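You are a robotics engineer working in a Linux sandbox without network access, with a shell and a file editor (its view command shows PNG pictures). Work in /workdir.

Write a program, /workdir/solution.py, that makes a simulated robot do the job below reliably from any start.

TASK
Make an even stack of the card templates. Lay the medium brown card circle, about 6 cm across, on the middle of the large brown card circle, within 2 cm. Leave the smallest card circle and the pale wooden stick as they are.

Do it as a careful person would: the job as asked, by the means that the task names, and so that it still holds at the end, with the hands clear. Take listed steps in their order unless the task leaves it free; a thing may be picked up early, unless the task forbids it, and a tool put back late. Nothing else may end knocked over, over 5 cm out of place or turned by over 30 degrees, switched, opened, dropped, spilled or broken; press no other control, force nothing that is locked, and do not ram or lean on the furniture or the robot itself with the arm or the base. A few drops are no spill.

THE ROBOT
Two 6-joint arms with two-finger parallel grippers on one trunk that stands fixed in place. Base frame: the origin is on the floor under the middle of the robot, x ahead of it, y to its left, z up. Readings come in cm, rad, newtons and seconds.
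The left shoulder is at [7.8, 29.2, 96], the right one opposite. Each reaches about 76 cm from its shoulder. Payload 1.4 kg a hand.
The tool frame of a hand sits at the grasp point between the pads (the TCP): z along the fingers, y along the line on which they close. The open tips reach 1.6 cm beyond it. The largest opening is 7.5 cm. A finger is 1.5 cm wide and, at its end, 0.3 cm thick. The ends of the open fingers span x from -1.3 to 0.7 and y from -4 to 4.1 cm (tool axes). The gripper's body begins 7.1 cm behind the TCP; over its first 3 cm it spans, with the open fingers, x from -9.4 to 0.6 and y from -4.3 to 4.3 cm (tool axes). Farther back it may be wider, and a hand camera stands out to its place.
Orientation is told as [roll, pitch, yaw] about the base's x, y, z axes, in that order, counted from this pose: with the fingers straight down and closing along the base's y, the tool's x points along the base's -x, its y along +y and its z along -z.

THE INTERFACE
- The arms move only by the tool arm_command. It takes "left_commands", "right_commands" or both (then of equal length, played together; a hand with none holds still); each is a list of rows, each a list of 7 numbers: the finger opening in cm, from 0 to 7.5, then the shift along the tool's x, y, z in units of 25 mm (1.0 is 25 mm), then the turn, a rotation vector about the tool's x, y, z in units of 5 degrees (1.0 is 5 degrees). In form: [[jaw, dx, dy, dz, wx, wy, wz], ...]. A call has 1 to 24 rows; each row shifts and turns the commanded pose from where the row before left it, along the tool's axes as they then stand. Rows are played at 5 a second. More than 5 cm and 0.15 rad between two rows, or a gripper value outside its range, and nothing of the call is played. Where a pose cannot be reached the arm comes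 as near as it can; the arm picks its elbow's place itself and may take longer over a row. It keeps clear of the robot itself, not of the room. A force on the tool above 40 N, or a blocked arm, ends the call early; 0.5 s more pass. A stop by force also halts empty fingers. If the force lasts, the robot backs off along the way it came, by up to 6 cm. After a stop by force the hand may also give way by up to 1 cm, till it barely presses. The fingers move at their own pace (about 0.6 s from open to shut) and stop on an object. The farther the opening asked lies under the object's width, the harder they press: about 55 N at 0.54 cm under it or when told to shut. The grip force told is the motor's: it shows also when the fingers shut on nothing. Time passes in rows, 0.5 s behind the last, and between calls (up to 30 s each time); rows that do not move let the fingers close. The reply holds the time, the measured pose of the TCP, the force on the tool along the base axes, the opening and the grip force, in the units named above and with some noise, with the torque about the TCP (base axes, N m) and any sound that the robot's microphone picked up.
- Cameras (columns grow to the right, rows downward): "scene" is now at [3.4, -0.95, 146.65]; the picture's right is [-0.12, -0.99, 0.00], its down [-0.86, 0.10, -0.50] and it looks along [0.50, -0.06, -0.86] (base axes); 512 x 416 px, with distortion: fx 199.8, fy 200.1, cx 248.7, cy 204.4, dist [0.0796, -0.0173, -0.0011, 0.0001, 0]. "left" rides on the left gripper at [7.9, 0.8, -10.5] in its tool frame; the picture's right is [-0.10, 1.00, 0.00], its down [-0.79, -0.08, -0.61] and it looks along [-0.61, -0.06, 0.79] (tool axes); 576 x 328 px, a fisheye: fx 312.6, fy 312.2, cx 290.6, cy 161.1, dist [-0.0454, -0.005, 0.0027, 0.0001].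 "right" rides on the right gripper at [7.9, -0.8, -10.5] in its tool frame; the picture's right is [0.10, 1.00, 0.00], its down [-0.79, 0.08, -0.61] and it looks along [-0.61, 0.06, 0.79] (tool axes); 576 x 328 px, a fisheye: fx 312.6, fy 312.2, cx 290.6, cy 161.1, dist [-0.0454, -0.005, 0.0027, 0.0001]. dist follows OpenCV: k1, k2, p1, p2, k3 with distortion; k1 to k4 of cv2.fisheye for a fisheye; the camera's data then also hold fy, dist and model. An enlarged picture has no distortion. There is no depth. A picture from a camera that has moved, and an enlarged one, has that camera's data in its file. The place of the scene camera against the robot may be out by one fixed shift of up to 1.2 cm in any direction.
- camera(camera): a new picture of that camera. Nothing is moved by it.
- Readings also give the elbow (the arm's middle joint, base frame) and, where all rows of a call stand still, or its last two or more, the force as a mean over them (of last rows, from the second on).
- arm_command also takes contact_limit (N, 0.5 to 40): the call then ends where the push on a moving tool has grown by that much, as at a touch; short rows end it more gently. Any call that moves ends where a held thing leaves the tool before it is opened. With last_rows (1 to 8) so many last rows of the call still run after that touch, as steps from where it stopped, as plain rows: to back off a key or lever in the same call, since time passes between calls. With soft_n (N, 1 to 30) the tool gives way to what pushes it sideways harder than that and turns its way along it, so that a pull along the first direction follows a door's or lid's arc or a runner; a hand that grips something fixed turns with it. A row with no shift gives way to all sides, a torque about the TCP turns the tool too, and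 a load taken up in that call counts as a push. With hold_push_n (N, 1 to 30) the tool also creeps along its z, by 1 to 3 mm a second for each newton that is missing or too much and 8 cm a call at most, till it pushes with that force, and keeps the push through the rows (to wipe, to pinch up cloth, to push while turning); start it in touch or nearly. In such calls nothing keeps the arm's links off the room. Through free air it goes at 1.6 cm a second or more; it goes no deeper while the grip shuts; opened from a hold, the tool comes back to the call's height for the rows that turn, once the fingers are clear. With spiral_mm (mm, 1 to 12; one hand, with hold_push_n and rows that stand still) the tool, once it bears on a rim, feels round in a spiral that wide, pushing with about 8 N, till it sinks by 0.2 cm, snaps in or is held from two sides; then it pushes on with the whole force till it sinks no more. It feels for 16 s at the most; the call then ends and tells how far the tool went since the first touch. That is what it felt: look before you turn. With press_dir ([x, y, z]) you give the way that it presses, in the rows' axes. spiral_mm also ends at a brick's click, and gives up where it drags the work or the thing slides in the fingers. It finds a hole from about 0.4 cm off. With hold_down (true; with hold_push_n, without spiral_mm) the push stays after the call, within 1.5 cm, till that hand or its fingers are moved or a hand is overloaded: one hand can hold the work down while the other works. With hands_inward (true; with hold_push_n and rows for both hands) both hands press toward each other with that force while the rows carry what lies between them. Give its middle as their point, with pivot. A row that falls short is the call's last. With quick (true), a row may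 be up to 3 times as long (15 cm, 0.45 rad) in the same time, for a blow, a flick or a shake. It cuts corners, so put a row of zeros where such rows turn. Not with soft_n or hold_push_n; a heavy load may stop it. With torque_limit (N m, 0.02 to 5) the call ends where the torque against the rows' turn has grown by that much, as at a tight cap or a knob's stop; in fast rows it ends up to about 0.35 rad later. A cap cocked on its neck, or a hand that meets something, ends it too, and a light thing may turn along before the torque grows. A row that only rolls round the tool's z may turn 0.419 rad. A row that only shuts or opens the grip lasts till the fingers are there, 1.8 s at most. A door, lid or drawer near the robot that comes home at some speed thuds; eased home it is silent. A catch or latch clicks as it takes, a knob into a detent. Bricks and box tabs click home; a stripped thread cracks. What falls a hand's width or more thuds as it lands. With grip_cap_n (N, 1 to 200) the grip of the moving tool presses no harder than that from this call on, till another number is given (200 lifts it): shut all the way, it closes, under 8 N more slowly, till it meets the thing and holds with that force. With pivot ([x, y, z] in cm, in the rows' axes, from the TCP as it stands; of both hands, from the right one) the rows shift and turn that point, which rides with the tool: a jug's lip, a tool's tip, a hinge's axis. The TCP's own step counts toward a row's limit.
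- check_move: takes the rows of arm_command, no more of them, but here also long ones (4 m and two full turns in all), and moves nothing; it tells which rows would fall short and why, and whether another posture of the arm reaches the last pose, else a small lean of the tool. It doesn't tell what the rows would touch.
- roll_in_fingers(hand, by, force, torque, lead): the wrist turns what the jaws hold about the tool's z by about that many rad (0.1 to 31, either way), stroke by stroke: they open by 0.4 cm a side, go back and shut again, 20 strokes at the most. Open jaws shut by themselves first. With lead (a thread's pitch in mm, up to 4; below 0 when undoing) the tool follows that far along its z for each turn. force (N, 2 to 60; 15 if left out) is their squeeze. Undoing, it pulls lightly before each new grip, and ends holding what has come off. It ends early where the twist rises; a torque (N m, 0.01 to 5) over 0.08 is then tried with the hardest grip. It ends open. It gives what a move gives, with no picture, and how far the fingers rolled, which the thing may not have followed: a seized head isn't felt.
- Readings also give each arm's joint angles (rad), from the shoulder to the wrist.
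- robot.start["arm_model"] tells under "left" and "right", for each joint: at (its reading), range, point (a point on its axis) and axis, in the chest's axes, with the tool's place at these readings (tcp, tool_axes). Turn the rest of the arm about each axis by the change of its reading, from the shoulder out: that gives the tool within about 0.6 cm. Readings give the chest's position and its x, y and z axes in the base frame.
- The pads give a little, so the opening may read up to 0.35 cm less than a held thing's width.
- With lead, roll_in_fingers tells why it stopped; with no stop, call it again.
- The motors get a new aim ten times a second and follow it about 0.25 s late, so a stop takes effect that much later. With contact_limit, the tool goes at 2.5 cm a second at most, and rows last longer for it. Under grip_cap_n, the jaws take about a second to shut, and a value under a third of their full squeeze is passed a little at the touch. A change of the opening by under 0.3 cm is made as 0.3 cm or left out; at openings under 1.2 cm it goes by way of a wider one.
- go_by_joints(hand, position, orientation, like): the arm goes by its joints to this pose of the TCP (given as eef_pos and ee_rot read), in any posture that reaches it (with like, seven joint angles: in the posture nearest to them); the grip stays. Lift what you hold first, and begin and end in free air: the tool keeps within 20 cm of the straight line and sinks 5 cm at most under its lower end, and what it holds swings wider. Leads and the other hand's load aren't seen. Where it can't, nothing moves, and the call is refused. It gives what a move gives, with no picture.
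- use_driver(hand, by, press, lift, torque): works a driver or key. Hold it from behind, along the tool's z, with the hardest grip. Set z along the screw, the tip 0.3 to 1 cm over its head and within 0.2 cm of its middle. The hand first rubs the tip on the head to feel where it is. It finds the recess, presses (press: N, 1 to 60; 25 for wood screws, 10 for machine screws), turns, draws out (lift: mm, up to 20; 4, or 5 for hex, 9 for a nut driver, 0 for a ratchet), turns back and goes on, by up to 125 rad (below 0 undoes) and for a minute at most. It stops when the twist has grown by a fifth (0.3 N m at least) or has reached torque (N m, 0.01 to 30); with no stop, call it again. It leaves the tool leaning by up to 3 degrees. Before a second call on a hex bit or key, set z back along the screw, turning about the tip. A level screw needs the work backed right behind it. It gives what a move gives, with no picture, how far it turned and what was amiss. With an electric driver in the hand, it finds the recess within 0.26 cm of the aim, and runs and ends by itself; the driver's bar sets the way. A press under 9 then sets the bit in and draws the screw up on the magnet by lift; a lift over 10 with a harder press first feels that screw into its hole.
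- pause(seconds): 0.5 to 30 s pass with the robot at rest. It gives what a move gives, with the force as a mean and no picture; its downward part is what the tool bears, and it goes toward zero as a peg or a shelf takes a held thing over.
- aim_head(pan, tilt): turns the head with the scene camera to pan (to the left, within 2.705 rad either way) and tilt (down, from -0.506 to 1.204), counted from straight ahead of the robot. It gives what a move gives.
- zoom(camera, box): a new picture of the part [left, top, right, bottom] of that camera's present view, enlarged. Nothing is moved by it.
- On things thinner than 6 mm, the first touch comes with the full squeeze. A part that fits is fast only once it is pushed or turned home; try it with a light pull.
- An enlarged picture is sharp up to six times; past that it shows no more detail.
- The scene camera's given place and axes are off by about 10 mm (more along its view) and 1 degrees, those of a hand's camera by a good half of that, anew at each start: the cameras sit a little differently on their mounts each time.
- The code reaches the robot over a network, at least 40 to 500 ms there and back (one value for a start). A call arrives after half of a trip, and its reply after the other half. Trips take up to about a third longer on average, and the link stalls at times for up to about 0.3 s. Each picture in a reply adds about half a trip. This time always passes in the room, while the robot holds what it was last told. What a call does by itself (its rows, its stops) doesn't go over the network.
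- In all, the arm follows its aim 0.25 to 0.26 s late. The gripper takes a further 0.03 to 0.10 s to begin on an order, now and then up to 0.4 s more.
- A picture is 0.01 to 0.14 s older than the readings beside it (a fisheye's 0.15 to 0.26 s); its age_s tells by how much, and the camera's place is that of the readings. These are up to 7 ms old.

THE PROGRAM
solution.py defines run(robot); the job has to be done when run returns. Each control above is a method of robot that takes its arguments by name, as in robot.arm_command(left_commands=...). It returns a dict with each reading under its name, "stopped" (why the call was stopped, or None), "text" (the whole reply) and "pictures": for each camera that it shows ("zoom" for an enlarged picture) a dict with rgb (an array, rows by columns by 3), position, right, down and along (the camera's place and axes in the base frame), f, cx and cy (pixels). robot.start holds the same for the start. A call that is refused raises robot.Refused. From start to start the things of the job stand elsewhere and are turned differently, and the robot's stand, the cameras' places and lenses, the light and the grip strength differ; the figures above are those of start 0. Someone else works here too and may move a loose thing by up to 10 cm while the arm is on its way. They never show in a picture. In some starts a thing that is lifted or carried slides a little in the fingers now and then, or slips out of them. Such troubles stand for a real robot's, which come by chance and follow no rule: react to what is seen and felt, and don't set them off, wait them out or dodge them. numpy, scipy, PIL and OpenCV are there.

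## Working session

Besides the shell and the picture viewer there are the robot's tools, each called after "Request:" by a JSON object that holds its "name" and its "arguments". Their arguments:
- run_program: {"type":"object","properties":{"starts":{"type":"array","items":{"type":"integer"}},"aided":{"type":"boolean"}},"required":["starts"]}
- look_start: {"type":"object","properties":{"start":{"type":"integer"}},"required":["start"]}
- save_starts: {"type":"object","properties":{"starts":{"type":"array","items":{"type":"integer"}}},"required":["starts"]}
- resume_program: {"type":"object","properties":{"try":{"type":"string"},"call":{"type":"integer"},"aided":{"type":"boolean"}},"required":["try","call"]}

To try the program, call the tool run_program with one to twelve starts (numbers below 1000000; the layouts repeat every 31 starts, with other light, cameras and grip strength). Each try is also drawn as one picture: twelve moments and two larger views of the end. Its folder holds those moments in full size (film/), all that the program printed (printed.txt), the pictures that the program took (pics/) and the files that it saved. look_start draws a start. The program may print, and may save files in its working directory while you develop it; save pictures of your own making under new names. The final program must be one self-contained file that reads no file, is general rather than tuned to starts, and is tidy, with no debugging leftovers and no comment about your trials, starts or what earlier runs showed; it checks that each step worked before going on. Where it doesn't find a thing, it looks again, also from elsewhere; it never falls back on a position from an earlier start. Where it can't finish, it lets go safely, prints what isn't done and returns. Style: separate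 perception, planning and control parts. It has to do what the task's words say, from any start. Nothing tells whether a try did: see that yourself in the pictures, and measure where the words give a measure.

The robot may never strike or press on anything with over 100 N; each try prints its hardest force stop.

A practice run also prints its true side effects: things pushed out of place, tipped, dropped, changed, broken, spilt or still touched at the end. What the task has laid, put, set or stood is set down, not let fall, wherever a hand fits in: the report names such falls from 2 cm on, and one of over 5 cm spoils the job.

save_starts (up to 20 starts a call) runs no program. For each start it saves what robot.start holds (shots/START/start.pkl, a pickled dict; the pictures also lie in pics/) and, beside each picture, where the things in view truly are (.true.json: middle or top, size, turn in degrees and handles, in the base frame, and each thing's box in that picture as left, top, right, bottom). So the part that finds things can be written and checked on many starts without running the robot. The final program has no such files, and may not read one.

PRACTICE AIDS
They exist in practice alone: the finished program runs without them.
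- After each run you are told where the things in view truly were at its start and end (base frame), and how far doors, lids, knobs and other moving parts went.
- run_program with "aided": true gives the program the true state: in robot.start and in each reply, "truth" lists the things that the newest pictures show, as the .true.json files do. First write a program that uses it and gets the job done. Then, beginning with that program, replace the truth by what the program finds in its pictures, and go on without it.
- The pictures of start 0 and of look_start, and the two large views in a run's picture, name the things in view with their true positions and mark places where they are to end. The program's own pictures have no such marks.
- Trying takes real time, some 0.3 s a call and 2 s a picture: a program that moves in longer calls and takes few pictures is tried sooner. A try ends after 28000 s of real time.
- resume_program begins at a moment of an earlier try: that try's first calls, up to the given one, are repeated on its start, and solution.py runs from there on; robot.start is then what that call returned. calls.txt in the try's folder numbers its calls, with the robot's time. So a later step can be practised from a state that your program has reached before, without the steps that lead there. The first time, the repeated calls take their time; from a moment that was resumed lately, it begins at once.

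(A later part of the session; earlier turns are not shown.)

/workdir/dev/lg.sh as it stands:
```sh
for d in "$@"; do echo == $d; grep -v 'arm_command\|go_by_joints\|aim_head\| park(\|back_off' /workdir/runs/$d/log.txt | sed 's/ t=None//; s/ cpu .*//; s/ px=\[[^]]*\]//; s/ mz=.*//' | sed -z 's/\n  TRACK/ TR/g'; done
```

Request:
{"name": "run_program", "arguments": {"starts": [3,5,8,12], "aided": true}}

```text
start 3: the program ran to its end; ended at 132 s after 93 calls; force stops 0; side effects: none; picture: runs/027_start3/film.png
truly, at the start (base frame, cm): medium card circle middle [45.5, 4.3, 75.3], its own corners [[43.3, 6.5, 75.3], [43.3, 2.2, 75.3], [47.7, 2.2, 75.3], [47.7, 6.5, 75.3]], 100% lying open; large card circle middle [33.0, -5.0, 75.3], its own corners [[27.3, 0.7, 75.3], [27.3, -10.7, 75.3], [38.7, -10.7, 75.3], [38.7, 0.7, 75.3]], 100% lying open; wooden stuffing stick middle [52.1, -6.2, 75.9], turned 3.0 degrees; small card circle middle [49.6, -1.1, 75.3], its own corners [[48.2, 0.3, 75.3], [48.2, -2.5, 75.3], [50.9, -2.5, 75.3], [50.9, 0.3, 75.3]], 100% lying open; short pencil middle [44.5, 14.5, 75.7], turned -78.0 degrees; pink felt sheet middle [32.2, 27.8, 75.4], its own corners [[20.7, 36.0, 75.1], [19.6, 22.8, 75.1], [39.0, 15.4, 75.5], [42.0, 42.1, 75.2]], 100% lying open; lilac felt sheet middle [31.4, 16.4, 75.4], its own corners [[21.8, 27.4, 75.3], [19.7, 5.8, 75.1], [40.6, 3.3, 75.4], [39.8, 29.8, 75.4]], 100% lying open; metal ruler middle [36.1, -18.3, 75.1], turned 14.0 degrees; purple felt offcut middle [50.6, 22.2, 75.5], its own corners [[47.3, 32.8, 75.4], [45.4, 12.1, 75.4], [57.5, 8.7, 75.4], [50.2, 35.2, 75.3]], 100% lying open; cutting mat middle [39.6, 10.6, 75.1], turned -90.0 degrees; drawing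 compass middle [55.1, 24.9, 75.7], turned -90.0 degrees; doll leg middle [47.4, 39.6, 77.1], turned to -0.0 degrees (shut -12.0, open 85.0); pink felt circle middle [30.0, -27.5, 75.1], its own corners [[27.9, -25.4, 75.1], [27.9, -29.6, 75.1], [32.1, -29.6, 75.1], [32.1, -25.4, 75.1]], 100% lying open; small white felt dot middle [36.5, -28.5, 75.1], its own corners [[35.1, -27.1, 75.1], [35.1, -29.9, 75.1], [37.9, -29.9, 75.1], [37.9, -27.1, 75.1]], 100% lying open; bead-head pin middle [63.7, 28.0, 80.9], turned -90.0 degrees; bead-head pin middle [63.0, 30.2, 80.2], turned -90.0 degrees
truly, at the end (base frame, cm): medium card circle middle [32.8, -4.9, 75.4], its own corners [[30.5, -3.0, 75.4], [30.9, -7.2, 75.4], [35.2, -6.8, 75.4], [34.7, -2.5, 75.4]], 100% lying open; large card circle middle [32.8, -5.0, 75.3], its own corners [[27.1, 0.7, 75.3], [27.1, -10.7, 75.3], [38.6, -10.7, 75.3], [38.6, 0.7, 75.3]], 100% lying open; wooden stuffing stick middle [52.0, -6.2, 75.9], turned 3.0 degrees; small card circle middle [49.5, -1.1, 75.3], its own corners [[48.2, 0.2, 75.3], [48.2, -2.5, 75.3], [50.9, -2.5, 75.3], [50.9, 0.2, 75.3]], 100% lying open; lilac felt circle middle [30.0, -34.5, 75.1], its own corners [[27.9, -32.4, 75.1], [27.9, -36.6, 75.1], [32.1, -36.6, 75.1], [32.1, -32.4, 75.1]], 100% lying open; pink felt circle middle [30.0, -27.5, 75.1], its own corners [[27.9, -25.4, 75.1], [27.9, -29.6, 75.1], [32.1, -29.6, 75.1], [32.1, -25.4, 75.1]], 100% lying open; lilac felt circle middle [22.8, -35.0, 75.1], its own corners [[20.7, -32.9, 75.1], [20.7, -37.1, 75.1], [24.9, -37.1, 75.1], [24.9, -32.9, 75.1]], 100% lying open; pink felt circle middle [22.8, -28.0, 75.1], its own corners [[20.7, -25.9, 75.1], [20.7, -30.1, 75.1], [24.9, -30.1, 75.1],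 [24.9, -25.9, 75.1]], 100% lying open; pink felt sheet middle [32.2, 27.8, 75.4], its own corners [[20.7, 36.0, 75.1], [19.6, 22.8, 75.1], [39.0, 15.4, 75.5], [42.0, 42.1, 75.2]], 100% lying open; small white felt dot middle [36.5, -28.5, 75.1], its own corners [[35.1, -27.1, 75.1], [35.1, -29.9, 75.1], [37.9, -29.9, 75.1], [37.9, -27.1, 75.1]], 100% lying open; coral felt flower middle [28.8, -41.8, 75.1], its own corners [[27.1, -39.5, 75.1], [26.0, -42.7, 75.1], [31.5, -42.7, 75.1], [30.5, -39.5, 75.1]], 100% lying open; small purple felt dot middle [22.0, -41.0, 75.1], its own corners [[20.6, -39.6, 75.1], [20.6, -42.4, 75.1], [23.4, -42.4, 75.1], [23.4, -39.6, 75.1]], 100% lying open; light felt leaf middle [36.5, -37.1, 75.1], its own corners [[35.2, -34.5, 75.1], [35.8, -38.4, 75.1], [37.8, -39.5, 75.1], [37.2, -35.6, 75.1]], 100% lying open; glue gun switch middle [30.0, -58.0, 87.6], slid to 0.0 (shut 0.0, open 1.2); pink felt flower middle [23.0, -47.0, 75.1], its own corners [[21.3, -44.7, 75.1], [20.2, -47.9, 75.1], [25.7, -47.9, 75.1], [24.7, -44.7, 75.1]], 100% lying open; lilac felt sheet middle [31.4, 16.4, 75.4], its own corners [[21.8, 27.4, 75.3], [19.7, 5.8, 75.1], [40.6, 3.2, 75.4], [39.8, 29.7, 75.4]], 100% lying open
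truly, parts that move: doll leg turns from -12 (shut) to 85 (open) degrees: -0 at the start, -0 to -0 on the way, -0 at the end; glue gun switch slides from 0 (shut) to 12 (open) mm: 0 at the start, 0 to 0 on the way, 0 at the end; compass leg turns from 8 (shut) to 90 (open) degrees: 48.1 at the start, 48.1 to 48.1 on the way, 48.1 at the end
The medium card lies 0.2 cm from the middle of the large one.

start 5: the program ran to its end; ended at 102 s after 77 calls; force stops 0; side effects: none; picture: runs/027_start5/film.png
truly, at the start (base frame, cm): medium card circle middle [45.5, -0.7, 75.3], its own corners [[43.3, 1.5, 75.3], [43.3, -2.8, 75.3], [47.7, -2.8, 75.3], [47.7, 1.5, 75.3]], 100% lying open; large card circle middle [33.0, -10.0, 75.3], its own corners [[27.3, -4.3, 75.3], [27.3, -15.7, 75.3], [38.7, -15.7, 75.3], [38.7, -4.3, 75.3]], 100% lying open; wooden stuffing stick middle [50.2, -12.8, 75.9], turned 165.0 degrees; small card circle middle [49.6, -6.1, 75.3], its own corners [[48.2, -4.7, 75.3], [48.2, -7.5, 75.3], [50.9, -7.5, 75.3], [50.9, -4.7, 75.3]], 100% lying open; metal ruler middle [36.1, -23.3, 75.1], turned 14.0 degrees; pink felt circle middle [30.0, -32.5, 75.1], its own corners [[27.9, -30.4, 75.1], [27.9, -34.6, 75.1], [32.1, -34.6, 75.1], [32.1, -30.4, 75.1]], 100% lying open; small white felt dot middle [36.5, -33.5, 75.1], its own corners [[35.1, -32.1, 75.1], [35.1, -34.9, 75.1], [37.9, -34.9, 75.1], [37.9, -32.1, 75.1]], 100% lying open; lilac felt sheet middle [31.4, 11.4, 75.4], its own corners [[21.8, 22.4, 75.3], [19.7, 0.8, 75.1], [40.6, -1.7, 75.4], [39.8, 24.8, 75.4]], 100% lying open; pink felt circle middle [22.8, -33.0, 75.1], its own corners [[20.7, -30.9, 75.1], [20.7, -35.1, 75.1], [24.9,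 -35.1, 75.1], [24.9, -30.9, 75.1]], 100% lying open; pink felt sheet middle [32.2, 22.8, 75.4], its own corners [[20.7, 31.0, 75.1], [19.6, 17.8, 75.1], [39.0, 10.4, 75.5], [42.0, 37.1, 75.2]], 100% lying open; lilac felt circle middle [30.0, -39.5, 75.1], its own corners [[27.9, -37.4, 75.1], [27.9, -41.6, 75.1], [32.1, -41.6, 75.1], [32.1, -37.4, 75.1]], 100% lying open; cutting mat middle [39.6, 5.6, 75.1], turned -90.0 degrees; short pencil middle [44.5, 9.5, 75.7], turned -78.0 degrees; light felt leaf middle [36.5, -42.1, 75.1], its own corners [[35.1, -39.5, 75.1], [35.8, -43.4, 75.1], [37.8, -44.5, 75.1], [37.2, -40.6, 75.1]], 100% lying open; doll bonnet middle [51.0, -37.4, 75.8], its own corners [[45.6, -31.6, 75.1], [45.6, -43.4, 75.1], [56.4, -43.4, 75.1], [56.4, -31.6, 75.1]], 94% lying open; lilac felt circle middle [22.8, -40.0, 75.1], its own corners [[20.7, -37.9, 75.1], [20.7, -42.1, 75.1], [24.9, -42.1, 75.1], [24.9, -37.9, 75.1]], 100% lying open
truly, at the end (base frame, cm): medium card circle middle [32.9, -9.8, 75.4], its own corners [[30.8, -7.6, 75.4], [30.6, -11.9, 75.4], [34.9, -12.1, 75.4], [35.1, -7.8, 75.4]], 100% lying open; large card circle middle [32.7, -10.0, 75.3], its own corners [[26.9, -4.3, 75.3], [27.0, -15.8, 75.3], [38.4, -15.7, 75.3], [38.4, -4.3, 75.3]], 100% lying open; wooden stuffing stick middle [50.2, -12.8, 75.9], turned 165.0 degrees; small card circle middle [49.5, -6.1, 75.3], its own corners [[48.2, -4.8, 75.3], [48.2, -7.5, 75.3], [50.9, -7.5, 75.3], [50.9, -4.8, 75.3]], 100% lying open; pink felt circle middle [30.0, -32.5, 75.1], its own corners [[27.9, -30.4, 75.1], [27.9, -34.6, 75.1], [32.1, -34.6, 75.1], [32.1, -30.4, 75.1]], 100% lying open; pink felt circle middle [22.8, -33.0, 75.1], its own corners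 [[20.7, -30.9, 75.1], [20.7, -35.1, 75.1], [24.9, -35.1, 75.1], [24.9, -30.9, 75.1]], 100% lying open; lilac felt circle middle [30.0, -39.5, 75.1], its own corners [[27.9, -37.4, 75.1], [27.9, -41.6, 75.1], [32.1, -41.6, 75.1], [32.1, -37.4, 75.1]], 100% lying open; lilac felt circle middle [22.8, -40.0, 75.1], its own corners [[20.7, -37.9, 75.1], [20.7, -42.1, 75.1], [24.9, -42.1, 75.1], [24.9, -37.9, 75.1]], 100% lying open; pink felt sheet middle [32.2, 22.8, 75.4], its own corners [[20.7, 31.0, 75.1], [19.6, 17.8, 75.1], [39.0, 10.4, 75.5], [42.0, 37.1, 75.2]], 100% lying open; small white felt dot middle [36.5, -33.5, 75.1], its own corners [[35.1, -32.1, 75.1], [35.1, -34.9, 75.1], [37.9, -34.9, 75.1], [37.9, -32.1, 75.1]], 100% lying open; metal ruler middle [36.1, -23.3, 75.1], turned 14.0 degrees; blue felt offcut middle [37.1, 41.1, 75.1], its own corners [[27.7, 36.6, 75.1], [25.5, 31.8, 75.1], [43.6, 33.7, 75.1], [44.7, 59.1, 75.1]], 100% lying open; light felt leaf middle [36.5, -42.1, 75.1], its own corners [[35.1, -39.5, 75.1], [35.8, -43.4, 75.1], [37.8, -44.5, 75.1], [37.2, -40.6, 75.1]], 100% lying open; small purple felt dot middle [22.0, -46.0, 75.1], its own corners [[20.6, -44.6, 75.1], [20.6, -47.4, 75.1], [23.4, -47.4, 75.1], [23.4, -44.6, 75.1]], 100% lying open; coral felt flower middle [28.8, -46.8, 75.1], its own corners [[27.1, -44.5, 75.1], [26.0, -47.7, 75.1], [31.5, -47.7, 75.1], [30.5, -44.5, 75.1]], 100% lying open; doll leg middle [47.4, 34.6, 77.1], turned to -0.0 degrees (shut -12.0, open 85.0)
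truly, parts that move: doll leg turns from -12 (shut) to 85 (open) degrees: -0 at the start, -0 to -0 on the way, -0 at the end; compass leg turns from 8 (shut) to 90 (open) degrees: 48.1 at the start, 48.1 to 48.1 on the way, 48.1 at the end
The medium card lies 0.3 cm from the middle of the large one.

start 8: the program ran to its end; ended at 99 s after 91 calls; force stops 0; side effects: none; picture: runs/027_start8/film.png
truly, at the start (base frame, cm): medium card circle middle [50.5, 9.3, 75.3], its own corners [[48.3, 11.5, 75.3], [48.3, 7.2, 75.3], [52.7, 7.2, 75.3], [52.7, 11.5, 75.3]], 100% lying open; large card circle middle [38.0, 0.0, 75.3], its own corners [[32.3, 5.7, 75.3], [32.3, -5.7, 75.3], [43.7, -5.7, 75.3], [43.7, 5.7, 75.3]], 100% lying open; wooden stuffing stick middle [54.0, 1.3, 75.9], turned -136.0 degrees; small card circle middle [54.6, 3.9, 75.3], its own corners [[53.2, 5.3, 75.3], [53.2, 2.5, 75.3], [55.9, 2.5, 75.3], [55.9, 5.3, 75.3]], 100% lying open; lilac felt sheet middle [36.4, 21.4, 75.4], its own corners [[26.8, 32.4, 75.3], [24.7, 10.8, 75.1], [45.6, 8.3, 75.4], [44.8, 34.8, 75.4]], 100% lying open; metal ruler middle [41.1, -13.3, 75.1], turned 14.0 degrees; pink felt sheet middle [37.2, 32.8, 75.4], its own corners [[25.8, 41.0, 75.1], [24.6, 27.8, 75.1], [44.0, 20.4, 75.5], [47.0, 47.1, 75.2]], 100% lying open; cutting mat middle [44.6, 15.6, 75.1], turned -90.0 degrees; pink felt circle middle [35.0, -22.5, 75.1], its own corners [[32.9, -20.4, 75.1], [32.9, -24.6, 75.1], [37.1, -24.6, 75.1], [37.1, -20.4, 75.1]], 100% lying open; short pencil middle [49.5, 19.5, 75.7], turned -78.0 degrees; pink felt circle middle [27.8, -23.0, 75.1], its own corners [[25.7, -20.9, 75.1], [25.7, -25.1, 75.1], [29.9, -25.1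, 75.1], [29.9, -20.9, 75.1]], 100% lying open; small white felt dot middle [41.5, -23.5, 75.1], its own corners [[40.1, -22.1, 75.1], [40.1, -24.9, 75.1], [42.9, -24.9, 75.1], [42.9, -22.1, 75.1]], 100% lying open; purple felt offcut middle [55.6, 27.2, 75.5], its own corners [[52.3, 37.8, 75.4], [50.4, 17.1, 75.4], [62.5, 13.7, 75.4], [55.2, 40.2, 75.3]], 100% lying open; lilac felt circle middle [35.0, -29.5, 75.1], its own corners [[32.9, -27.4, 75.1], [32.9, -31.6, 75.1], [37.1, -31.6, 75.1], [37.1, -27.4, 75.1]], 100% lying open; lilac felt circle middle [27.8, -30.0, 75.1], its own corners [[25.7, -27.9, 75.1], [25.7, -32.1, 75.1], [29.9, -32.1, 75.1], [29.9, -27.9, 75.1]], 100% lying open; drawing compass middle [60.1, 29.9, 75.7], turned -90.0 degrees
truly, at the end (base frame, cm): medium card circle middle [37.7, 0.1, 75.4], its own corners [[35.0, 1.5, 75.4], [36.3, -2.6, 75.4], [40.4, -1.3, 75.4], [39.2, 2.8, 75.4]], 100% lying open; large card circle middle [37.8, 0.0, 75.3], its own corners [[32.1, 5.8, 75.3], [32.0, -5.7, 75.3], [43.5, -5.8, 75.3], [43.6, 5.7, 75.3]], 100% lying open; wooden stuffing stick middle [54.0, 1.3, 75.9], turned -136.0 degrees; small card circle middle [54.6, 3.9, 75.3], its own corners [[53.2, 5.3, 75.3], [53.2, 2.5, 75.3], [55.9, 2.5, 75.3], [55.9, 5.3, 75.3]], 100% lying open; lilac felt circle middle [27.8, -30.0, 75.1], its own corners [[25.7, -27.9, 75.1], [25.7, -32.1, 75.1], [29.9, -32.1, 75.1], [29.9, -27.9, 75.1]], 100% lying open; small purple felt dot middle [27.0, -36.0, 75.1], its own corners [[25.6, -34.6, 75.1], [25.6, -37.4, 75.1], [28.4, -37.4, 75.1], [28.4, -34.6, 75.1]], 100% lying open; glue gun switch middle [35.0, -53.0, 87.6], slid to 0.0 (shut 0.0, open 1.2); lilac felt circle middle [35.0, -29.5, 75.1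], its own corners [[32.9, -27.4, 75.1], [32.9, -31.6, 75.1], [37.1, -31.6, 75.1], [37.1, -27.4, 75.1]], 100% lying open; coral felt flower middle [33.8, -36.8, 75.1], its own corners [[32.1, -34.5, 75.1], [31.0, -37.7, 75.1], [36.6, -37.7, 75.1], [35.5, -34.5, 75.1]], 100% lying open; pink felt circle middle [27.8, -23.0, 75.1], its own corners [[25.7, -20.9, 75.1], [25.7, -25.1, 75.1], [29.9, -25.1, 75.1], [29.9, -20.9, 75.1]], 100% lying open; pink felt sheet middle [37.2, 32.8, 75.4], its own corners [[25.8, 41.0, 75.1], [24.6, 27.8, 75.1], [44.0, 20.4, 75.5], [47.0, 47.1, 75.2]], 100% lying open; pink felt flower middle [28.0, -42.0, 75.1], its own corners [[26.3, -39.7, 75.1], [25.2, -42.9, 75.1], [30.7, -42.9, 75.1], [29.7, -39.7, 75.1]], 100% lying open; glue gun trigger middle [35.0, -51.2, 82.1], slid to -0.0 (shut 0.0, open 1.2); pink felt circle middle [35.0, -22.5, 75.1], its own corners [[32.9, -20.4, 75.1], [32.9, -24.6, 75.1], [37.1, -24.6, 75.1], [37.1, -20.4, 75.1]], 100% lying open; lilac felt sheet middle [36.4, 21.4, 75.4], its own corners [[26.8, 32.4, 75.3], [24.7, 10.8, 75.1], [45.6, 8.3, 75.4], [44.8, 34.8, 75.4]], 100% lying open; light felt leaf middle [41.5, -32.1, 75.1], its own corners [[40.2, -29.6, 75.1], [40.8, -33.4, 75.1], [42.8, -34.5, 75.1], [42.2, -30.6, 75.1]], 100% lying open
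truly, parts that move: glue gun trigger slides from 0 (shut) to 12 (open) mm: -0 at the start, -0 to -0 on the way, -0 at the end; glue gun switch slides from 0 (shut) to 12 (open) mm: 0 at the start, 0 to 0 on the way, 0 at the end; compass leg turns from 8 (shut) to 90 (open) degrees: 48.1 at the start, 48.1 to 48.1 on the way, 48.1 at the end
The medium card lies 0.3 cm from the middle of the large one.

start 12: the program ran to its end; ended at 198 s after 192 calls; force stops 0; side effects: none; picture: runs/027_start12/film.png
truly, at the start (base frame, cm): medium card circle middle [45.5, 9.3, 75.3], its own corners [[43.3, 11.5, 75.3], [43.3, 7.2, 75.3], [47.7, 7.2, 75.3], [47.7, 11.5, 75.3]], 100% lying open; large card circle middle [33.0, 0.0, 75.3], its own corners [[27.3, 5.7, 75.3], [27.3, -5.7, 75.3], [38.7, -5.7, 75.3], [38.7, 5.7, 75.3]], 100% lying open; wooden stuffing stick middle [47.5, -3.5, 75.9], turned 14.0 degrees; small card circle middle [49.6, 3.9, 75.3], its own corners [[48.2, 5.3, 75.3], [48.2, 2.5, 75.3], [50.9, 2.5, 75.3], [50.9, 5.3, 75.3]], 100% lying open; lilac felt sheet middle [31.4, 21.4, 75.4], its own corners [[21.8, 32.4, 75.3], [19.7, 10.8, 75.1], [40.6, 8.3, 75.4], [39.8, 34.8, 75.4]], 100% lying open; cutting mat middle [39.6, 15.6, 75.1], turned -90.0 degrees; short pencil middle [44.5, 19.5, 75.7], turned -78.0 degrees; pink felt sheet middle [32.2, 32.8, 75.4], its own corners [[20.8, 41.0, 75.1], [19.6, 27.8, 75.1], [39.0, 20.4, 75.5], [42.0, 47.1, 75.2]], 100% lying open; metal ruler middle [36.1, -13.3, 75.1], turned 14.0 degrees; purple felt offcut middle [50.6, 27.2, 75.5], its own corners [[47.3, 37.8, 75.4], [45.4, 17.1, 75.4], [57.5, 13.7, 75.4], [50.2, 40.2, 75.3]], 100% lying open; pink felt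 circle middle [30.0, -22.5, 75.1], its own corners [[27.9, -20.4, 75.1], [27.9, -24.6, 75.1], [32.1, -24.6, 75.1], [32.1, -20.4, 75.1]], 100% lying open; pink felt circle middle [22.8, -23.0, 75.1], its own corners [[20.7, -20.9, 75.1], [20.7, -25.1, 75.1], [24.9, -25.1, 75.1], [24.9, -20.9, 75.1]], 100% lying open; drawing compass middle [55.1, 29.9, 75.7], turned -90.0 degrees; small white felt dot middle [36.5, -23.5, 75.1], its own corners [[35.1, -22.1, 75.1], [35.1, -24.9, 75.1], [37.9, -24.9, 75.1], [37.9, -22.1, 75.1]], 100% lying open; doll leg middle [47.4, 44.6, 77.1], turned to -0.0 degrees (shut -12.0, open 85.0); lilac felt circle middle [30.0, -29.5, 75.1], its own corners [[27.9, -27.4, 75.1], [27.9, -31.6, 75.1], [32.1, -31.6, 75.1], [32.1, -27.4, 75.1]], 100% lying open
truly, at the end (base frame, cm): medium card circle middle [32.7, 0.0, 75.4], its own corners [[30.3, 1.9, 75.4], [30.7, -2.4, 75.4], [35.0, -1.9, 75.4], [34.6, 2.4, 75.4]], 100% lying open; large card circle middle [32.6, 0.0, 75.3], its own corners [[26.8, 5.7, 75.3], [26.9, -5.8, 75.3], [38.4, -5.7, 75.3], [38.3, 5.7, 75.3]], 100% lying open; wooden stuffing stick middle [47.4, -3.5, 75.9], turned 14.0 degrees; small card circle middle [49.5, 3.9, 75.3], its own corners [[48.2, 5.2, 75.3], [48.2, 2.5, 75.3], [50.9, 2.5, 75.3], [50.9, 5.2, 75.3]], 100% lying open; glue gun switch middle [30.0, -53.0, 87.6], slid to 0.0 (shut 0.0, open 1.2); lilac felt circle middle [30.0, -29.5, 75.1], its own corners [[27.9, -27.4, 75.1], [27.9, -31.6, 75.1], [32.1, -31.6, 75.1], [32.1, -27.4, 75.1]], 100% lying open; lilac felt circle middle [22.8, -30.0, 75.1], its own corners [[20.7, -27.9, 75.1], [20.7, -32.1, 75.1], [24.9, -32.1, 75.1], [24.9, -27.9, 75.1]], 100% lying open; coral felt flower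 middle [28.8, -36.8, 75.1], its own corners [[27.1, -34.5, 75.1], [26.0, -37.7, 75.1], [31.6, -37.7, 75.1], [30.5, -34.5, 75.1]], 100% lying open; pink felt sheet middle [32.2, 32.8, 75.4], its own corners [[20.8, 41.0, 75.1], [19.6, 27.8, 75.1], [39.0, 20.4, 75.5], [42.0, 47.1, 75.2]], 100% lying open; small purple felt dot middle [22.0, -36.0, 75.1], its own corners [[20.6, -34.6, 75.1], [20.6, -37.4, 75.1], [23.4, -37.4, 75.1], [23.4, -34.6, 75.1]], 100% lying open; glue gun trigger middle [30.0, -51.2, 82.1], slid to -0.0 (shut 0.0, open 1.2); light felt leaf middle [36.5, -32.1, 75.1], its own corners [[35.2, -29.5, 75.1], [35.8, -33.4, 75.1], [37.8, -34.5, 75.1], [37.2, -30.6, 75.1]], 100% lying open; pink felt circle middle [30.0, -22.5, 75.1], its own corners [[27.9, -20.4, 75.1], [27.9, -24.6, 75.1], [32.1, -24.6, 75.1], [32.1, -20.4, 75.1]], 100% lying open; pink felt circle middle [22.8, -23.0, 75.1], its own corners [[20.7, -20.9, 75.1], [20.7, -25.1, 75.1], [24.9, -25.1, 75.1], [24.9, -20.9, 75.1]], 100% lying open; pink felt flower middle [23.0, -42.0, 75.1], its own corners [[21.3, -39.7, 75.1], [20.2, -42.9, 75.1], [25.7, -42.9, 75.1], [24.7, -39.7, 75.1]], 100% lying open; lilac felt sheet middle [31.4, 21.4, 75.4], its own corners [[21.8, 32.4, 75.3], [19.7, 10.8, 75.1], [40.6, 8.3, 75.4], [39.8, 34.7, 75.4]], 100% lying open
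truly, parts that move: doll leg turns from -12 (shut) to 85 (open) degrees: -0 at the start, -0 to -0 on the way, -0 at the end; glue gun trigger slides from 0 (shut) to 12 (open) mm: -0 at the start, -0 to -0 on the way, -0 at the end; compass leg turns from 8 (shut) to 90 (open) degrees: 48.1 at the start, 48.1 to 48.1 on the way, 48.1 at the end; glue gun switch slides from 0 (shut) to 12 (open) mm: 0 at the start, 0 to 0 on the way, 0 at the end
Setback: the fingertip has slipped off the medium card.
The medium card lies 0.1 cm from the middle of the large one.
```

```bash
cd /workdir; bash dev/lg.sh 027_start12 | sed 's/ h=.*sup/ sup/' | cut -c1-200
```

```text
== 027_start12
   [4] camera TRUE L=(33.00,0.00) M-L=(12.50,9.30) |15.58|
   [5] zoom TRUE L=(33.00,0.00) M-L=(12.50,9.30) |15.58|
SURVEY L=(35.11,0.18) r=8.17 M-L=(12.62,9.49) r=3.02
 stack(.)
   plan_route (11.27,7.84) (9.91,6.19) (9.76,3.25) (2.05,1.28)
   [6] check_move every row is in reach
   can_press left ['(49.78,10.96)', '(37.16,1.46)'] z=[-0.02 -0.38 -0.92] x=[-0.72  0.64 -0.25] -> True
 approach(left, ., ., True, (2.05,1.28))
left come_near((49.78,10.96), .)
   [9] camera TRUE L=(33.00,0.00) M-L=(12.50,9.30) |15.58| TR L=(32.51,-0.12) M-L=(12.62,9.50) |15.80| tip-M=(4.90,6.24) |7.94| sup=[0.65 0.8 ]
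   [11] camera TRUE L=(33.00,0.00) M-L=(12.50,9.30) |15.58| TR L=(32.52,-0.06) M-L=(12.61,9.43) |15.75| tip-M=(2.01,1.24) |2.36| sup=[0.74 1.  ]
   [12] zoom TRUE L=(33.00,0.00) M-L=(12.50,9.30) |15.58|
   has_changed False
 set_down(left, ., True, (2.05,1.28), 0.25)
left land((47.19,10.65), 76.09, 3.00)
   [20] camera TRUE L=(33.00,0.00) M-L=(12.50,9.30) |15.58| TR L=(32.66,-0.89) M-L=(12.58,9.45) |15.74| tip-M=(1.67,2.33) |2.87| sup=[0.67 0.85]
left lift()
left land((47.29,9.84), 75.66, 3.00)
   [30] camera TRUE L=(33.00,0.00) M-L=(12.40,9.30) |15.50| TR L=(32.69,-0.86) M-L=(12.50,9.37) |15.62| tip-M=(2.32,1.37) |2.70| sup=[0.59 0.93]
 cross_rim(left, ., .)
left drag((-1.23,-1.53), 2.00)
   [33] camera TRUE L=(33.00,0.00) M-L=(11.20,7.80) |13.65| TR L=(32.64,-0.35) M-L=(11.39,7.84) |13.82| tip-M=(2.29,0.86) |2.45| sup=[0.57 0.92]
left drag((-1.47,-1.64), 2.00)
   [36] camera TRUE L=(33.00,0.00) M-L=(10.10,6.40) |11.96| TR L=(32.61,-0.44) M-L=(10.20,6.46) |12.07| tip-M=(2.18,0.74) |2.30| sup=[0.58 0.93]
left drag((-0.29,-0.27), 2.00)
   [39] camera TRUE L=(33.00,0.00) M-L=(9.90,6.30) |11.73| TR L=(32.48,-0.82) M-L=(10.00,6.33) |11.83| tip-M=(2.34,1.05) |2.57| sup=[0.57 0.92]
left press(10.00)
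left drag((-0.24,-3.08), 1.50)
   [44] camera TRUE L=(32.90,-0.10) M-L=(10.00,3.70) |10.66| TR L=(32.38,-1.48) M-L=(10.11,3.65) |10.75| tip-M=(2.26,1.69) |2.83| sup=[0.45 0.75]
left press(3.00)
 slide_to_middle(left, right, .)
left drag((-1.46,-0.53), 2.00)
   [48] camera TRUE L=(32.90,-0.10) M-L=(8.80,3.30) |9.40| TR L=(32.47,-0.43) M-L=(8.92,3.23) |9.49| tip-M=(2.21,0.74) |2.33| sup=[0.43 0.62]
   holder_options 36 options
   [49] check_move right hand would fall short: row 5, 6 (row 5: the arm would meet the robot's body; short by 9.6 cm and 0.0 rad; no clear posture reaches the
   can_press right ['(26.67,-2.53)'] z=[ 0.29  0.11 -0.95] x=[ 0.73 -0.66  0.15] -> False
   [50] check_move right hand would fall short: row 5, 6 (row 5: the arm would meet the robot's body; short by 9.3 cm and 0.0 rad; no clear posture reaches the
   can_press right ['(26.67,-2.53)'] z=[ 0.29  0.11 -0.95] x=[ 0.9  -0.36  0.23] -> False
   [51] check_move right hand would fall short: row 5, 6 (row 5: the arm would meet the robot's body; short by 7.7 cm and 0.0 rad; no clear posture reaches the
   can_press right ['(26.67,-2.53)'] z=[ 0.18  0.07 -0.98] x=[ 0.92 -0.37  0.14] -> False
   [52] check_move right hand would fall short: row 5, 6 (row 5: the arm would meet the robot's body; short by 8.2 cm and 0.0 rad; no clear posture reaches the
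   can_press right ['(26.30,-0.42)'] z=[ 0.19 -0.   -0.98] x=[ 0.76 -0.63  0.15] -> False
   [53] check_move right hand would fall short: row 5, 6 (row 5: the arm would meet the robot's body; short by 7.8 cm and 0.0 rad; no clear posture reaches the
   can_press right ['(26.67,-2.53)'] z=[ 0.18  0.07 -0.98] x=[ 0.74 -0.67  0.09] -> False
   [54] check_move right hand would fall short: row 5, 6 (row 5: the arm would meet the robot's body; short by 9.5 cm and 0.0 rad; no clear posture reaches the
   can_press right ['(26.67,-2.53)'] z=[ 0.41  0.15 -0.9 ] x=[-0.61  0.78 -0.15] -> False
   [55] check_move right hand would fall short: row 5, 6 (row 5: the arm would meet the robot's body; short by 10.0 cm and 0.0 rad; no clear posture reaches th
   can_press right ['(26.30,-0.42)'] z=[ 0.31 -0.   -0.95] x=[ 0.75 -0.62  0.24] -> False
   [56] check_move right hand would fall short: row 5, 6 (row 5: the arm would meet the robot's body; short by 8.7 cm and 0.0 rad; no clear posture reaches the
   can_press right ['(27.74,-4.39)'] z=[ 0.24  0.2  -0.95] x=[ 0.9  -0.42  0.13] -> False
   [57] check_move right hand would fall short: row 5, 6 (row 5: the arm would meet the robot's body; short by 7.0 cm and 0.0 rad; no clear posture reaches the
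   can_press right ['(27.74,-4.39)'] z=[ 0.15  0.12 -0.98] x=[ 0.9  -0.43  0.08] -> False
   [58] check_move right hand would fall short: row 5, 6 (row 5: the arm would meet the robot's body; short by 1.0 cm and 0.0 rad; no clear posture reaches the
   can_press right ['(27.74,-4.39)'] z=[ 0.34  0.28 -0.9 ] x=[-0.57  0.82  0.04] -> False
   [59] check_move right hand would fall short: row 5, 6 (row 5: the arm would meet the robot's body; short by 10.6 cm and 0.0 rad; no clear posture reaches th
   can_press right ['(27.74,-4.39)'] z=[ 0.34  0.28 -0.9 ] x=[ 0.7  -0.71  0.04] -> False
   [60] check_move right hand would fall short: row 5, 6 (row 5: the arm would meet the robot's body; short by 10.9 cm and 0.0 rad; no clear posture reaches th
   can_press right ['(27.74,-4.39)'] z=[ 0.34  0.28 -0.9 ] x=[ 0.89 -0.42  0.2 ] -> False
   [61] check_move right hand would fall short: row 6 (row 6: the arm would meet the robot's body; short by 1.9 cm and 0.07 rad; no clear posture reaches the l
   can_press right ['(27.74,-4.39)'] z=[ 0.24  0.2  -0.95] x=[-0.57  0.82  0.03] -> False
   [62] check_move right hand would fall short: row 5, 6 (row 5: the arm would meet the robot's body; short by 1.3 cm and 0.0 rad; no clear posture reaches the
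   can_press right ['(26.67,-2.53)'] z=[ 0.29  0.11 -0.95] x=[-0.61  0.78 -0.1 ] -> False
   [63] check_move right hand would fall short: row 5, 6 (row 5: the arm would meet the robot's body; short by 8.4 cm and 0.0 rad; no clear posture reaches the
   can_press right ['(27.74,-4.39)'] z=[ 0.24  0.2  -0.95] x=[ 0.7  -0.71  0.03] -> False
   [64] check_move right hand would fall short: row 5, 6 (row 5: the arm would meet the robot's body; short by 6.0 cm and 0.0 rad; no clear posture reaches the
   can_press right ['(26.67,-2.53)'] z=[ 0.07  0.02 -1.  ] x=[ 0.93 -0.37  0.05] -> False
   [65] check_move right hand would fall short: row 5, 6 (row 5: the arm would meet the robot's body; short by 5.6 cm and 0.0 rad; no clear posture reaches the
   can_press right ['(27.74,-4.39)'] z=[ 0.05  0.04 -1.  ] x=[ 0.9  -0.43  0.03] -> False
   [66] check_move every row is in reach
   can_press right ['(29.38,-5.77)'] z=[ 0.15  0.27 -0.95] x=[-0.51  0.85  0.16] -> True
 approach(right, ., ., False, (-3.09,-5.34))
right come_near((29.38,-5.77), .)
   [69] camera TRUE L=(32.90,-0.10) M-L=(8.60,3.30) |9.21| TR L=(32.56,-0.22) M-L=(8.92,3.23) |9.49| tip-M=(-13.92,-12.02) |18.39| sup=[0.41]
   [71] camera TRUE L=(32.90,-0.10) M-L=(8.60,3.30) |9.21| TR L=(32.55,-0.20) M-L=(8.92,3.23) |9.49| tip-M=(-11.90,-8.49) |14.62| sup=[0.54]
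 set_down(right, ., False, (-3.09,-5.34), 0.70)
right land((29.46,-5.54), 75.54, 3.00)
   [79] camera TRUE L=(32.90,-0.10) M-L=(8.50,3.30) |9.12| TR L=(32.87,-0.44) M-L=(8.92,3.23) |9.49| tip-M=(-12.57,-8.78) |15.34| sup=[0.53]
right press(6.00)
left drag(0, 2.00)
   [81] camera TRUE L=(32.90,-0.10) M-L=(8.50,3.30) |9.12| TR L=(32.69,-1.36) M-L=(8.57,3.20) |9.14| tip-M=(2.34,1.70) |2.89| sup=[0.46 0.61]
left drag((-2.11,-0.79), 2.00)
   [84] camera TRUE L=(32.90,-0.10) M-L=(6.80,2.50) |7.24|
   find_outline (39.17,0.60) TR L=(32.35,-1.59) M-L=(6.73,2.33) |7.13| tip-M=(2.53,1.96) |3.20| sup=[0.47]
PRINT Setback: the fingertip has slipped off the medium card.
right lift(2.00)
left lift(2.00)
   [94] camera TRUE L=(32.90,-0.10) M-L=(6.70,2.50) |7.15|
   [95] zoom TRUE L=(32.90,-0.10) M-L=(6.70,2.50) |7.15|
SURVEY L=(34.97,0.14) r=8.17 M-L=(6.76,2.48) r=3.11
 stack(.)
   [96] check_move every row is in reach
   can_press left ['(43.51,3.27)', '(36.76,0.79)'] z=[-0.16 -0.41 -0.9 ] x=[-0.76  0.63 -0.15] -> True
 approach(left, ., ., True, (1.79,0.66))
left come_near((43.51,3.27), .)
   [99] camera TRUE L=(32.90,-0.10) M-L=(6.70,2.50) |7.15|
   find_outline None TR L=(32.78,0.87) M-L=(6.76,2.48) |7.20| tip-M=(5.96,4.90) |7.72| sup=[0.35]
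   [101] camera TRUE L=(32.90,-0.10) M-L=(6.70,2.50) |7.15|
   find_outline (39.36,2.02) TR L=(32.76,-0.65) M-L=(6.61,2.68) |7.13| tip-M=(1.89,1.84) |2.63| sup=[0.47]
   [102] zoom TRUE L=(32.90,-0.10) M-L=(6.70,2.50) |7.15|
   has_changed False
 set_down(left, ., True, (1.79,0.66), 0.50)
left land((41.15,2.68), 75.99, 3.00)
   [110] camera TRUE L=(32.90,-0.10) M-L=(6.70,2.50) |7.15|
   find_outline (38.91,1.22) TR L=(32.70,-1.92) M-L=(6.46,2.63) |6.98| tip-M=(1.98,2.08) |2.88| sup=[0.44]
left lift()
left land((40.96,1.37), 75.82, 3.00)
   [119] camera TRUE L=(32.70,-0.10) M-L=(6.70,2.50) |7.15|
   find_outline (38.91,0.76) TR L=(32.62,-1.86) M-L=(6.28,2.65) |6.82| tip-M=(2.21,0.59) |2.28| sup=[0.42]
 slide_to_middle(left, right, .)
   holder_options 55 options
   [120] check_move right hand would fall short: row 5, 6 (row 5: the arm would meet the robot's body; short by 5.9 cm and 0.0 rad; no clear posture reaches the
   can_press right ['(26.93,-4.25)'] z=[ 0.18  0.07 -0.98] x=[ 0.72 -0.69  0.08] -> False
   [121] check_move right hand would fall short: row 5, 6 (row 5: the arm would meet the robot's body; short by 6.6 cm and 0.0 rad; no clear posture reaches the
   can_press right ['(26.93,-4.25)'] z=[ 0.18  0.07 -0.98] x=[ 0.9  -0.41  0.13] -> False
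   [122] check_move right hand would fall short: row 5, 6 (row 5: the arm would meet the robot's body; short by 5.2 cm and 0.0 rad; no clear posture reaches the
   can_press right ['(26.93,-4.25)'] z=[ 0.06  0.03 -1.  ] x=[ 0.91 -0.41  0.05] -> False
   [123] check_move right hand would fall short: row 5, 6 (row 5: the arm would meet the robot's body; short by 1.0 cm and 0.0 rad; no clear posture reaches the
   can_press right ['(26.93,-4.25)'] z=[ 0.28  0.12 -0.95] x=[-0.58  0.81 -0.07] -> False
   [124] check_move right hand would fall short: row 5, 6 (row 5: the arm would meet the robot's body; short by 7.2 cm and 0.0 rad; no clear posture reaches the
   can_press right ['(26.93,-4.25)'] z=[ 0.28  0.12 -0.95] x=[ 0.71 -0.69  0.13] -> False
   [125] check_move right hand would fall short: row 5, 6 (row 5: the arm would meet the robot's body; short by 7.8 cm and 0.0 rad; no clear posture reaches the
   can_press right ['(26.93,-4.25)'] z=[ 0.28  0.12 -0.95] x=[ 0.89 -0.4   0.22] -> False
   [126] check_move right hand would fall short: row 5, 6 (row 5: the arm would meet the robot's body; short by 6.6 cm and 0.0 rad; no clear posture reaches the
   can_press right ['(26.45,-2.16)'] z=[ 0.19  0.01 -0.98] x=[ 0.74 -0.65  0.14] -> False
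   [127] check_move right hand would fall short: row 5, 6 (row 5: the arm would meet the robot's body; short by 5.7 cm and 0.0 rad; no clear posture reaches the
   can_press right ['(28.09,-6.05)'] z=[ 0.14  0.13 -0.98] x=[ 0.88 -0.46  0.06] -> False
   [128] check_move right hand would fall short: row 5, 6 (row 5: the arm would meet the robot's body; short by 1.3 cm and 0.0 rad; no clear posture reaches the
   can_press right ['(28.09,-6.05)'] z=[ 0.05  0.05 -1.  ] x=[ 0.88 -0.47  0.02] -> False
   [129] check_move right hand would fall short: row 5, 6 (row 5: the arm would meet the robot's body; short by 3.2 cm and 0.0 rad; no clear posture reaches the
   can_press right ['(26.93,-4.25)'] z=[ 0.06  0.03 -1.  ] x=[ 0.72 -0.7   0.03] -> False
   [130] check_move right hand would fall short: row 6 (row 6: the arm would meet the robot's body; short by 1.7 cm and 0.052 rad; no clear posture reaches the 
   can_press right ['(26.93,-4.25)'] z=[ 0.18  0.07 -0.98] x=[-0.59  0.81 -0.04] -> False
   [131] check_move right hand would fall short: row 5, 6 (row 5: the arm would meet the robot's body; short by 2.4 cm and 0.0 rad; no clear posture reaches the
   can_press right ['(26.93,-4.25)'] z=[ 0.4   0.17 -0.9 ] x=[-0.58  0.81 -0.11] -> False
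   [132] check_move right hand would fall short: row 5, 6 (row 5: the arm would meet the robot's body; short by 8.9 cm and 0.0 rad; no clear posture reaches the
   can_press right ['(26.93,-4.25)'] z=[ 0.4   0.17 -0.9 ] x=[ 0.7  -0.68  0.19] -> False
   [133] check_move every row is in reach
   can_press right ['(28.09,-6.05)'] z=[ 0.14  0.13 -0.98] x=[-0.53  0.84  0.04] -> True
 approach(right, ., ., False, (-4.52,-4.20))
right come_near((28.09,-6.05), .)
   [136] camera TRUE L=(32.70,-0.10) M-L=(6.70,2.50) |7.15| TR L=(32.42,-0.16) M-L=(6.28,2.65) |6.82| tip-M=(-12.17,-9.89) |15.68| sup=[0.47]
   [138] camera TRUE L=(32.70,-0.10) M-L=(6.70,2.50) |7.15| TR L=(32.51,-0.31) M-L=(6.28,2.65) |6.82| tip-M=(-10.92,-6.55) |12.73| sup=[0.61]
 set_down(right, ., False, (-4.52,-4.20), 0.70)
right land((27.99,-4.51), 75.51, 3.00)
   [146] camera TRUE L=(32.80,0.00) M-L=(6.60,2.50) |7.06| TR L=(32.98,-0.66) M-L=(6.28,2.65) |6.82| tip-M=(-11.68,-7.06) |13.65| sup=[0.41]
right lift()
right land((28.45,-4.85), 75.06, 3.00)
   [155] camera TRUE L=(32.80,0.00) M-L=(6.60,2.50) |7.06| TR L=(33.89,-0.42) M-L=(6.28,2.65) |6.82| tip-M=(-11.96,-7.34) |14.04| sup=[0.38]
right lift()
right land((30.06,-4.32), 75.02, 3.00)
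   [164] camera TRUE L=(32.70,0.00) M-L=(6.70,2.50) |7.15| TR L=(34.16,-0.18) M-L=(6.28,2.65) |6.82| tip-M=(-10.46,-6.92) |12.54| sup=[0.31]
right press(6.00)
left drag(0, 2.00)
   [166] camera TRUE L=(32.80,0.00) M-L=(6.60,2.50) |7.06|
   find_outline (38.95,0.74) TR L=(32.67,-1.89) M-L=(6.27,2.65) |6.81| tip-M=(2.17,0.62) |2.25| sup=[0.38]
left drag((-3.22,-1.37), 1.30)
   [171] camera TRUE L=(32.70,0.00) M-L=(3.00,1.30) |3.27|
   find_outline (35.16,-0.23) TR L=(32.31,-1.80) M-L=(2.93,1.41) |3.25| tip-M=(2.19,0.43) |2.23| sup=[0.45]
left drag((-2.93,-1.41), 1.30)
   [176] camera TRUE L=(32.70,0.00) M-L=(0.50,-0.10) |0.51|
   find_outline (32.62,-1.67) TR L=(32.20,-1.65) M-L=(0.46,-0.10) |0.47| tip-M=(1.95,0.40) |1.99| sup=[0.45]
left drag((-0.46,0.10), 1.30)
   [180] camera TRUE L=(32.60,0.00) M-L=(0.20,0.00) |0.20|
   find_outline (32.21,-1.60) TR L=(32.07,-1.45) M-L=(0.10,-0.05) |0.11| tip-M=(2.10,0.25) |2.11| sup=[0.46]
right lift(2.00)
left lift(2.00)
   [190] camera TRUE L=(32.60,0.00) M-L=(0.10,0.00) |0.10|
   [191] zoom TRUE L=(32.60,0.00) M-L=(0.10,0.00) |0.10|
   [192] zoom TRUE L=(32.60,0.00) M-L=(0.10,0.00) |0.10|
   find_outline (34.75,0.23)
SURVEY L=(34.70,0.18) r=8.17 M-L=(0.05,0.05) r=3.11
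PRINT The medium card lies 0.1 cm from the middle of the large one.
```

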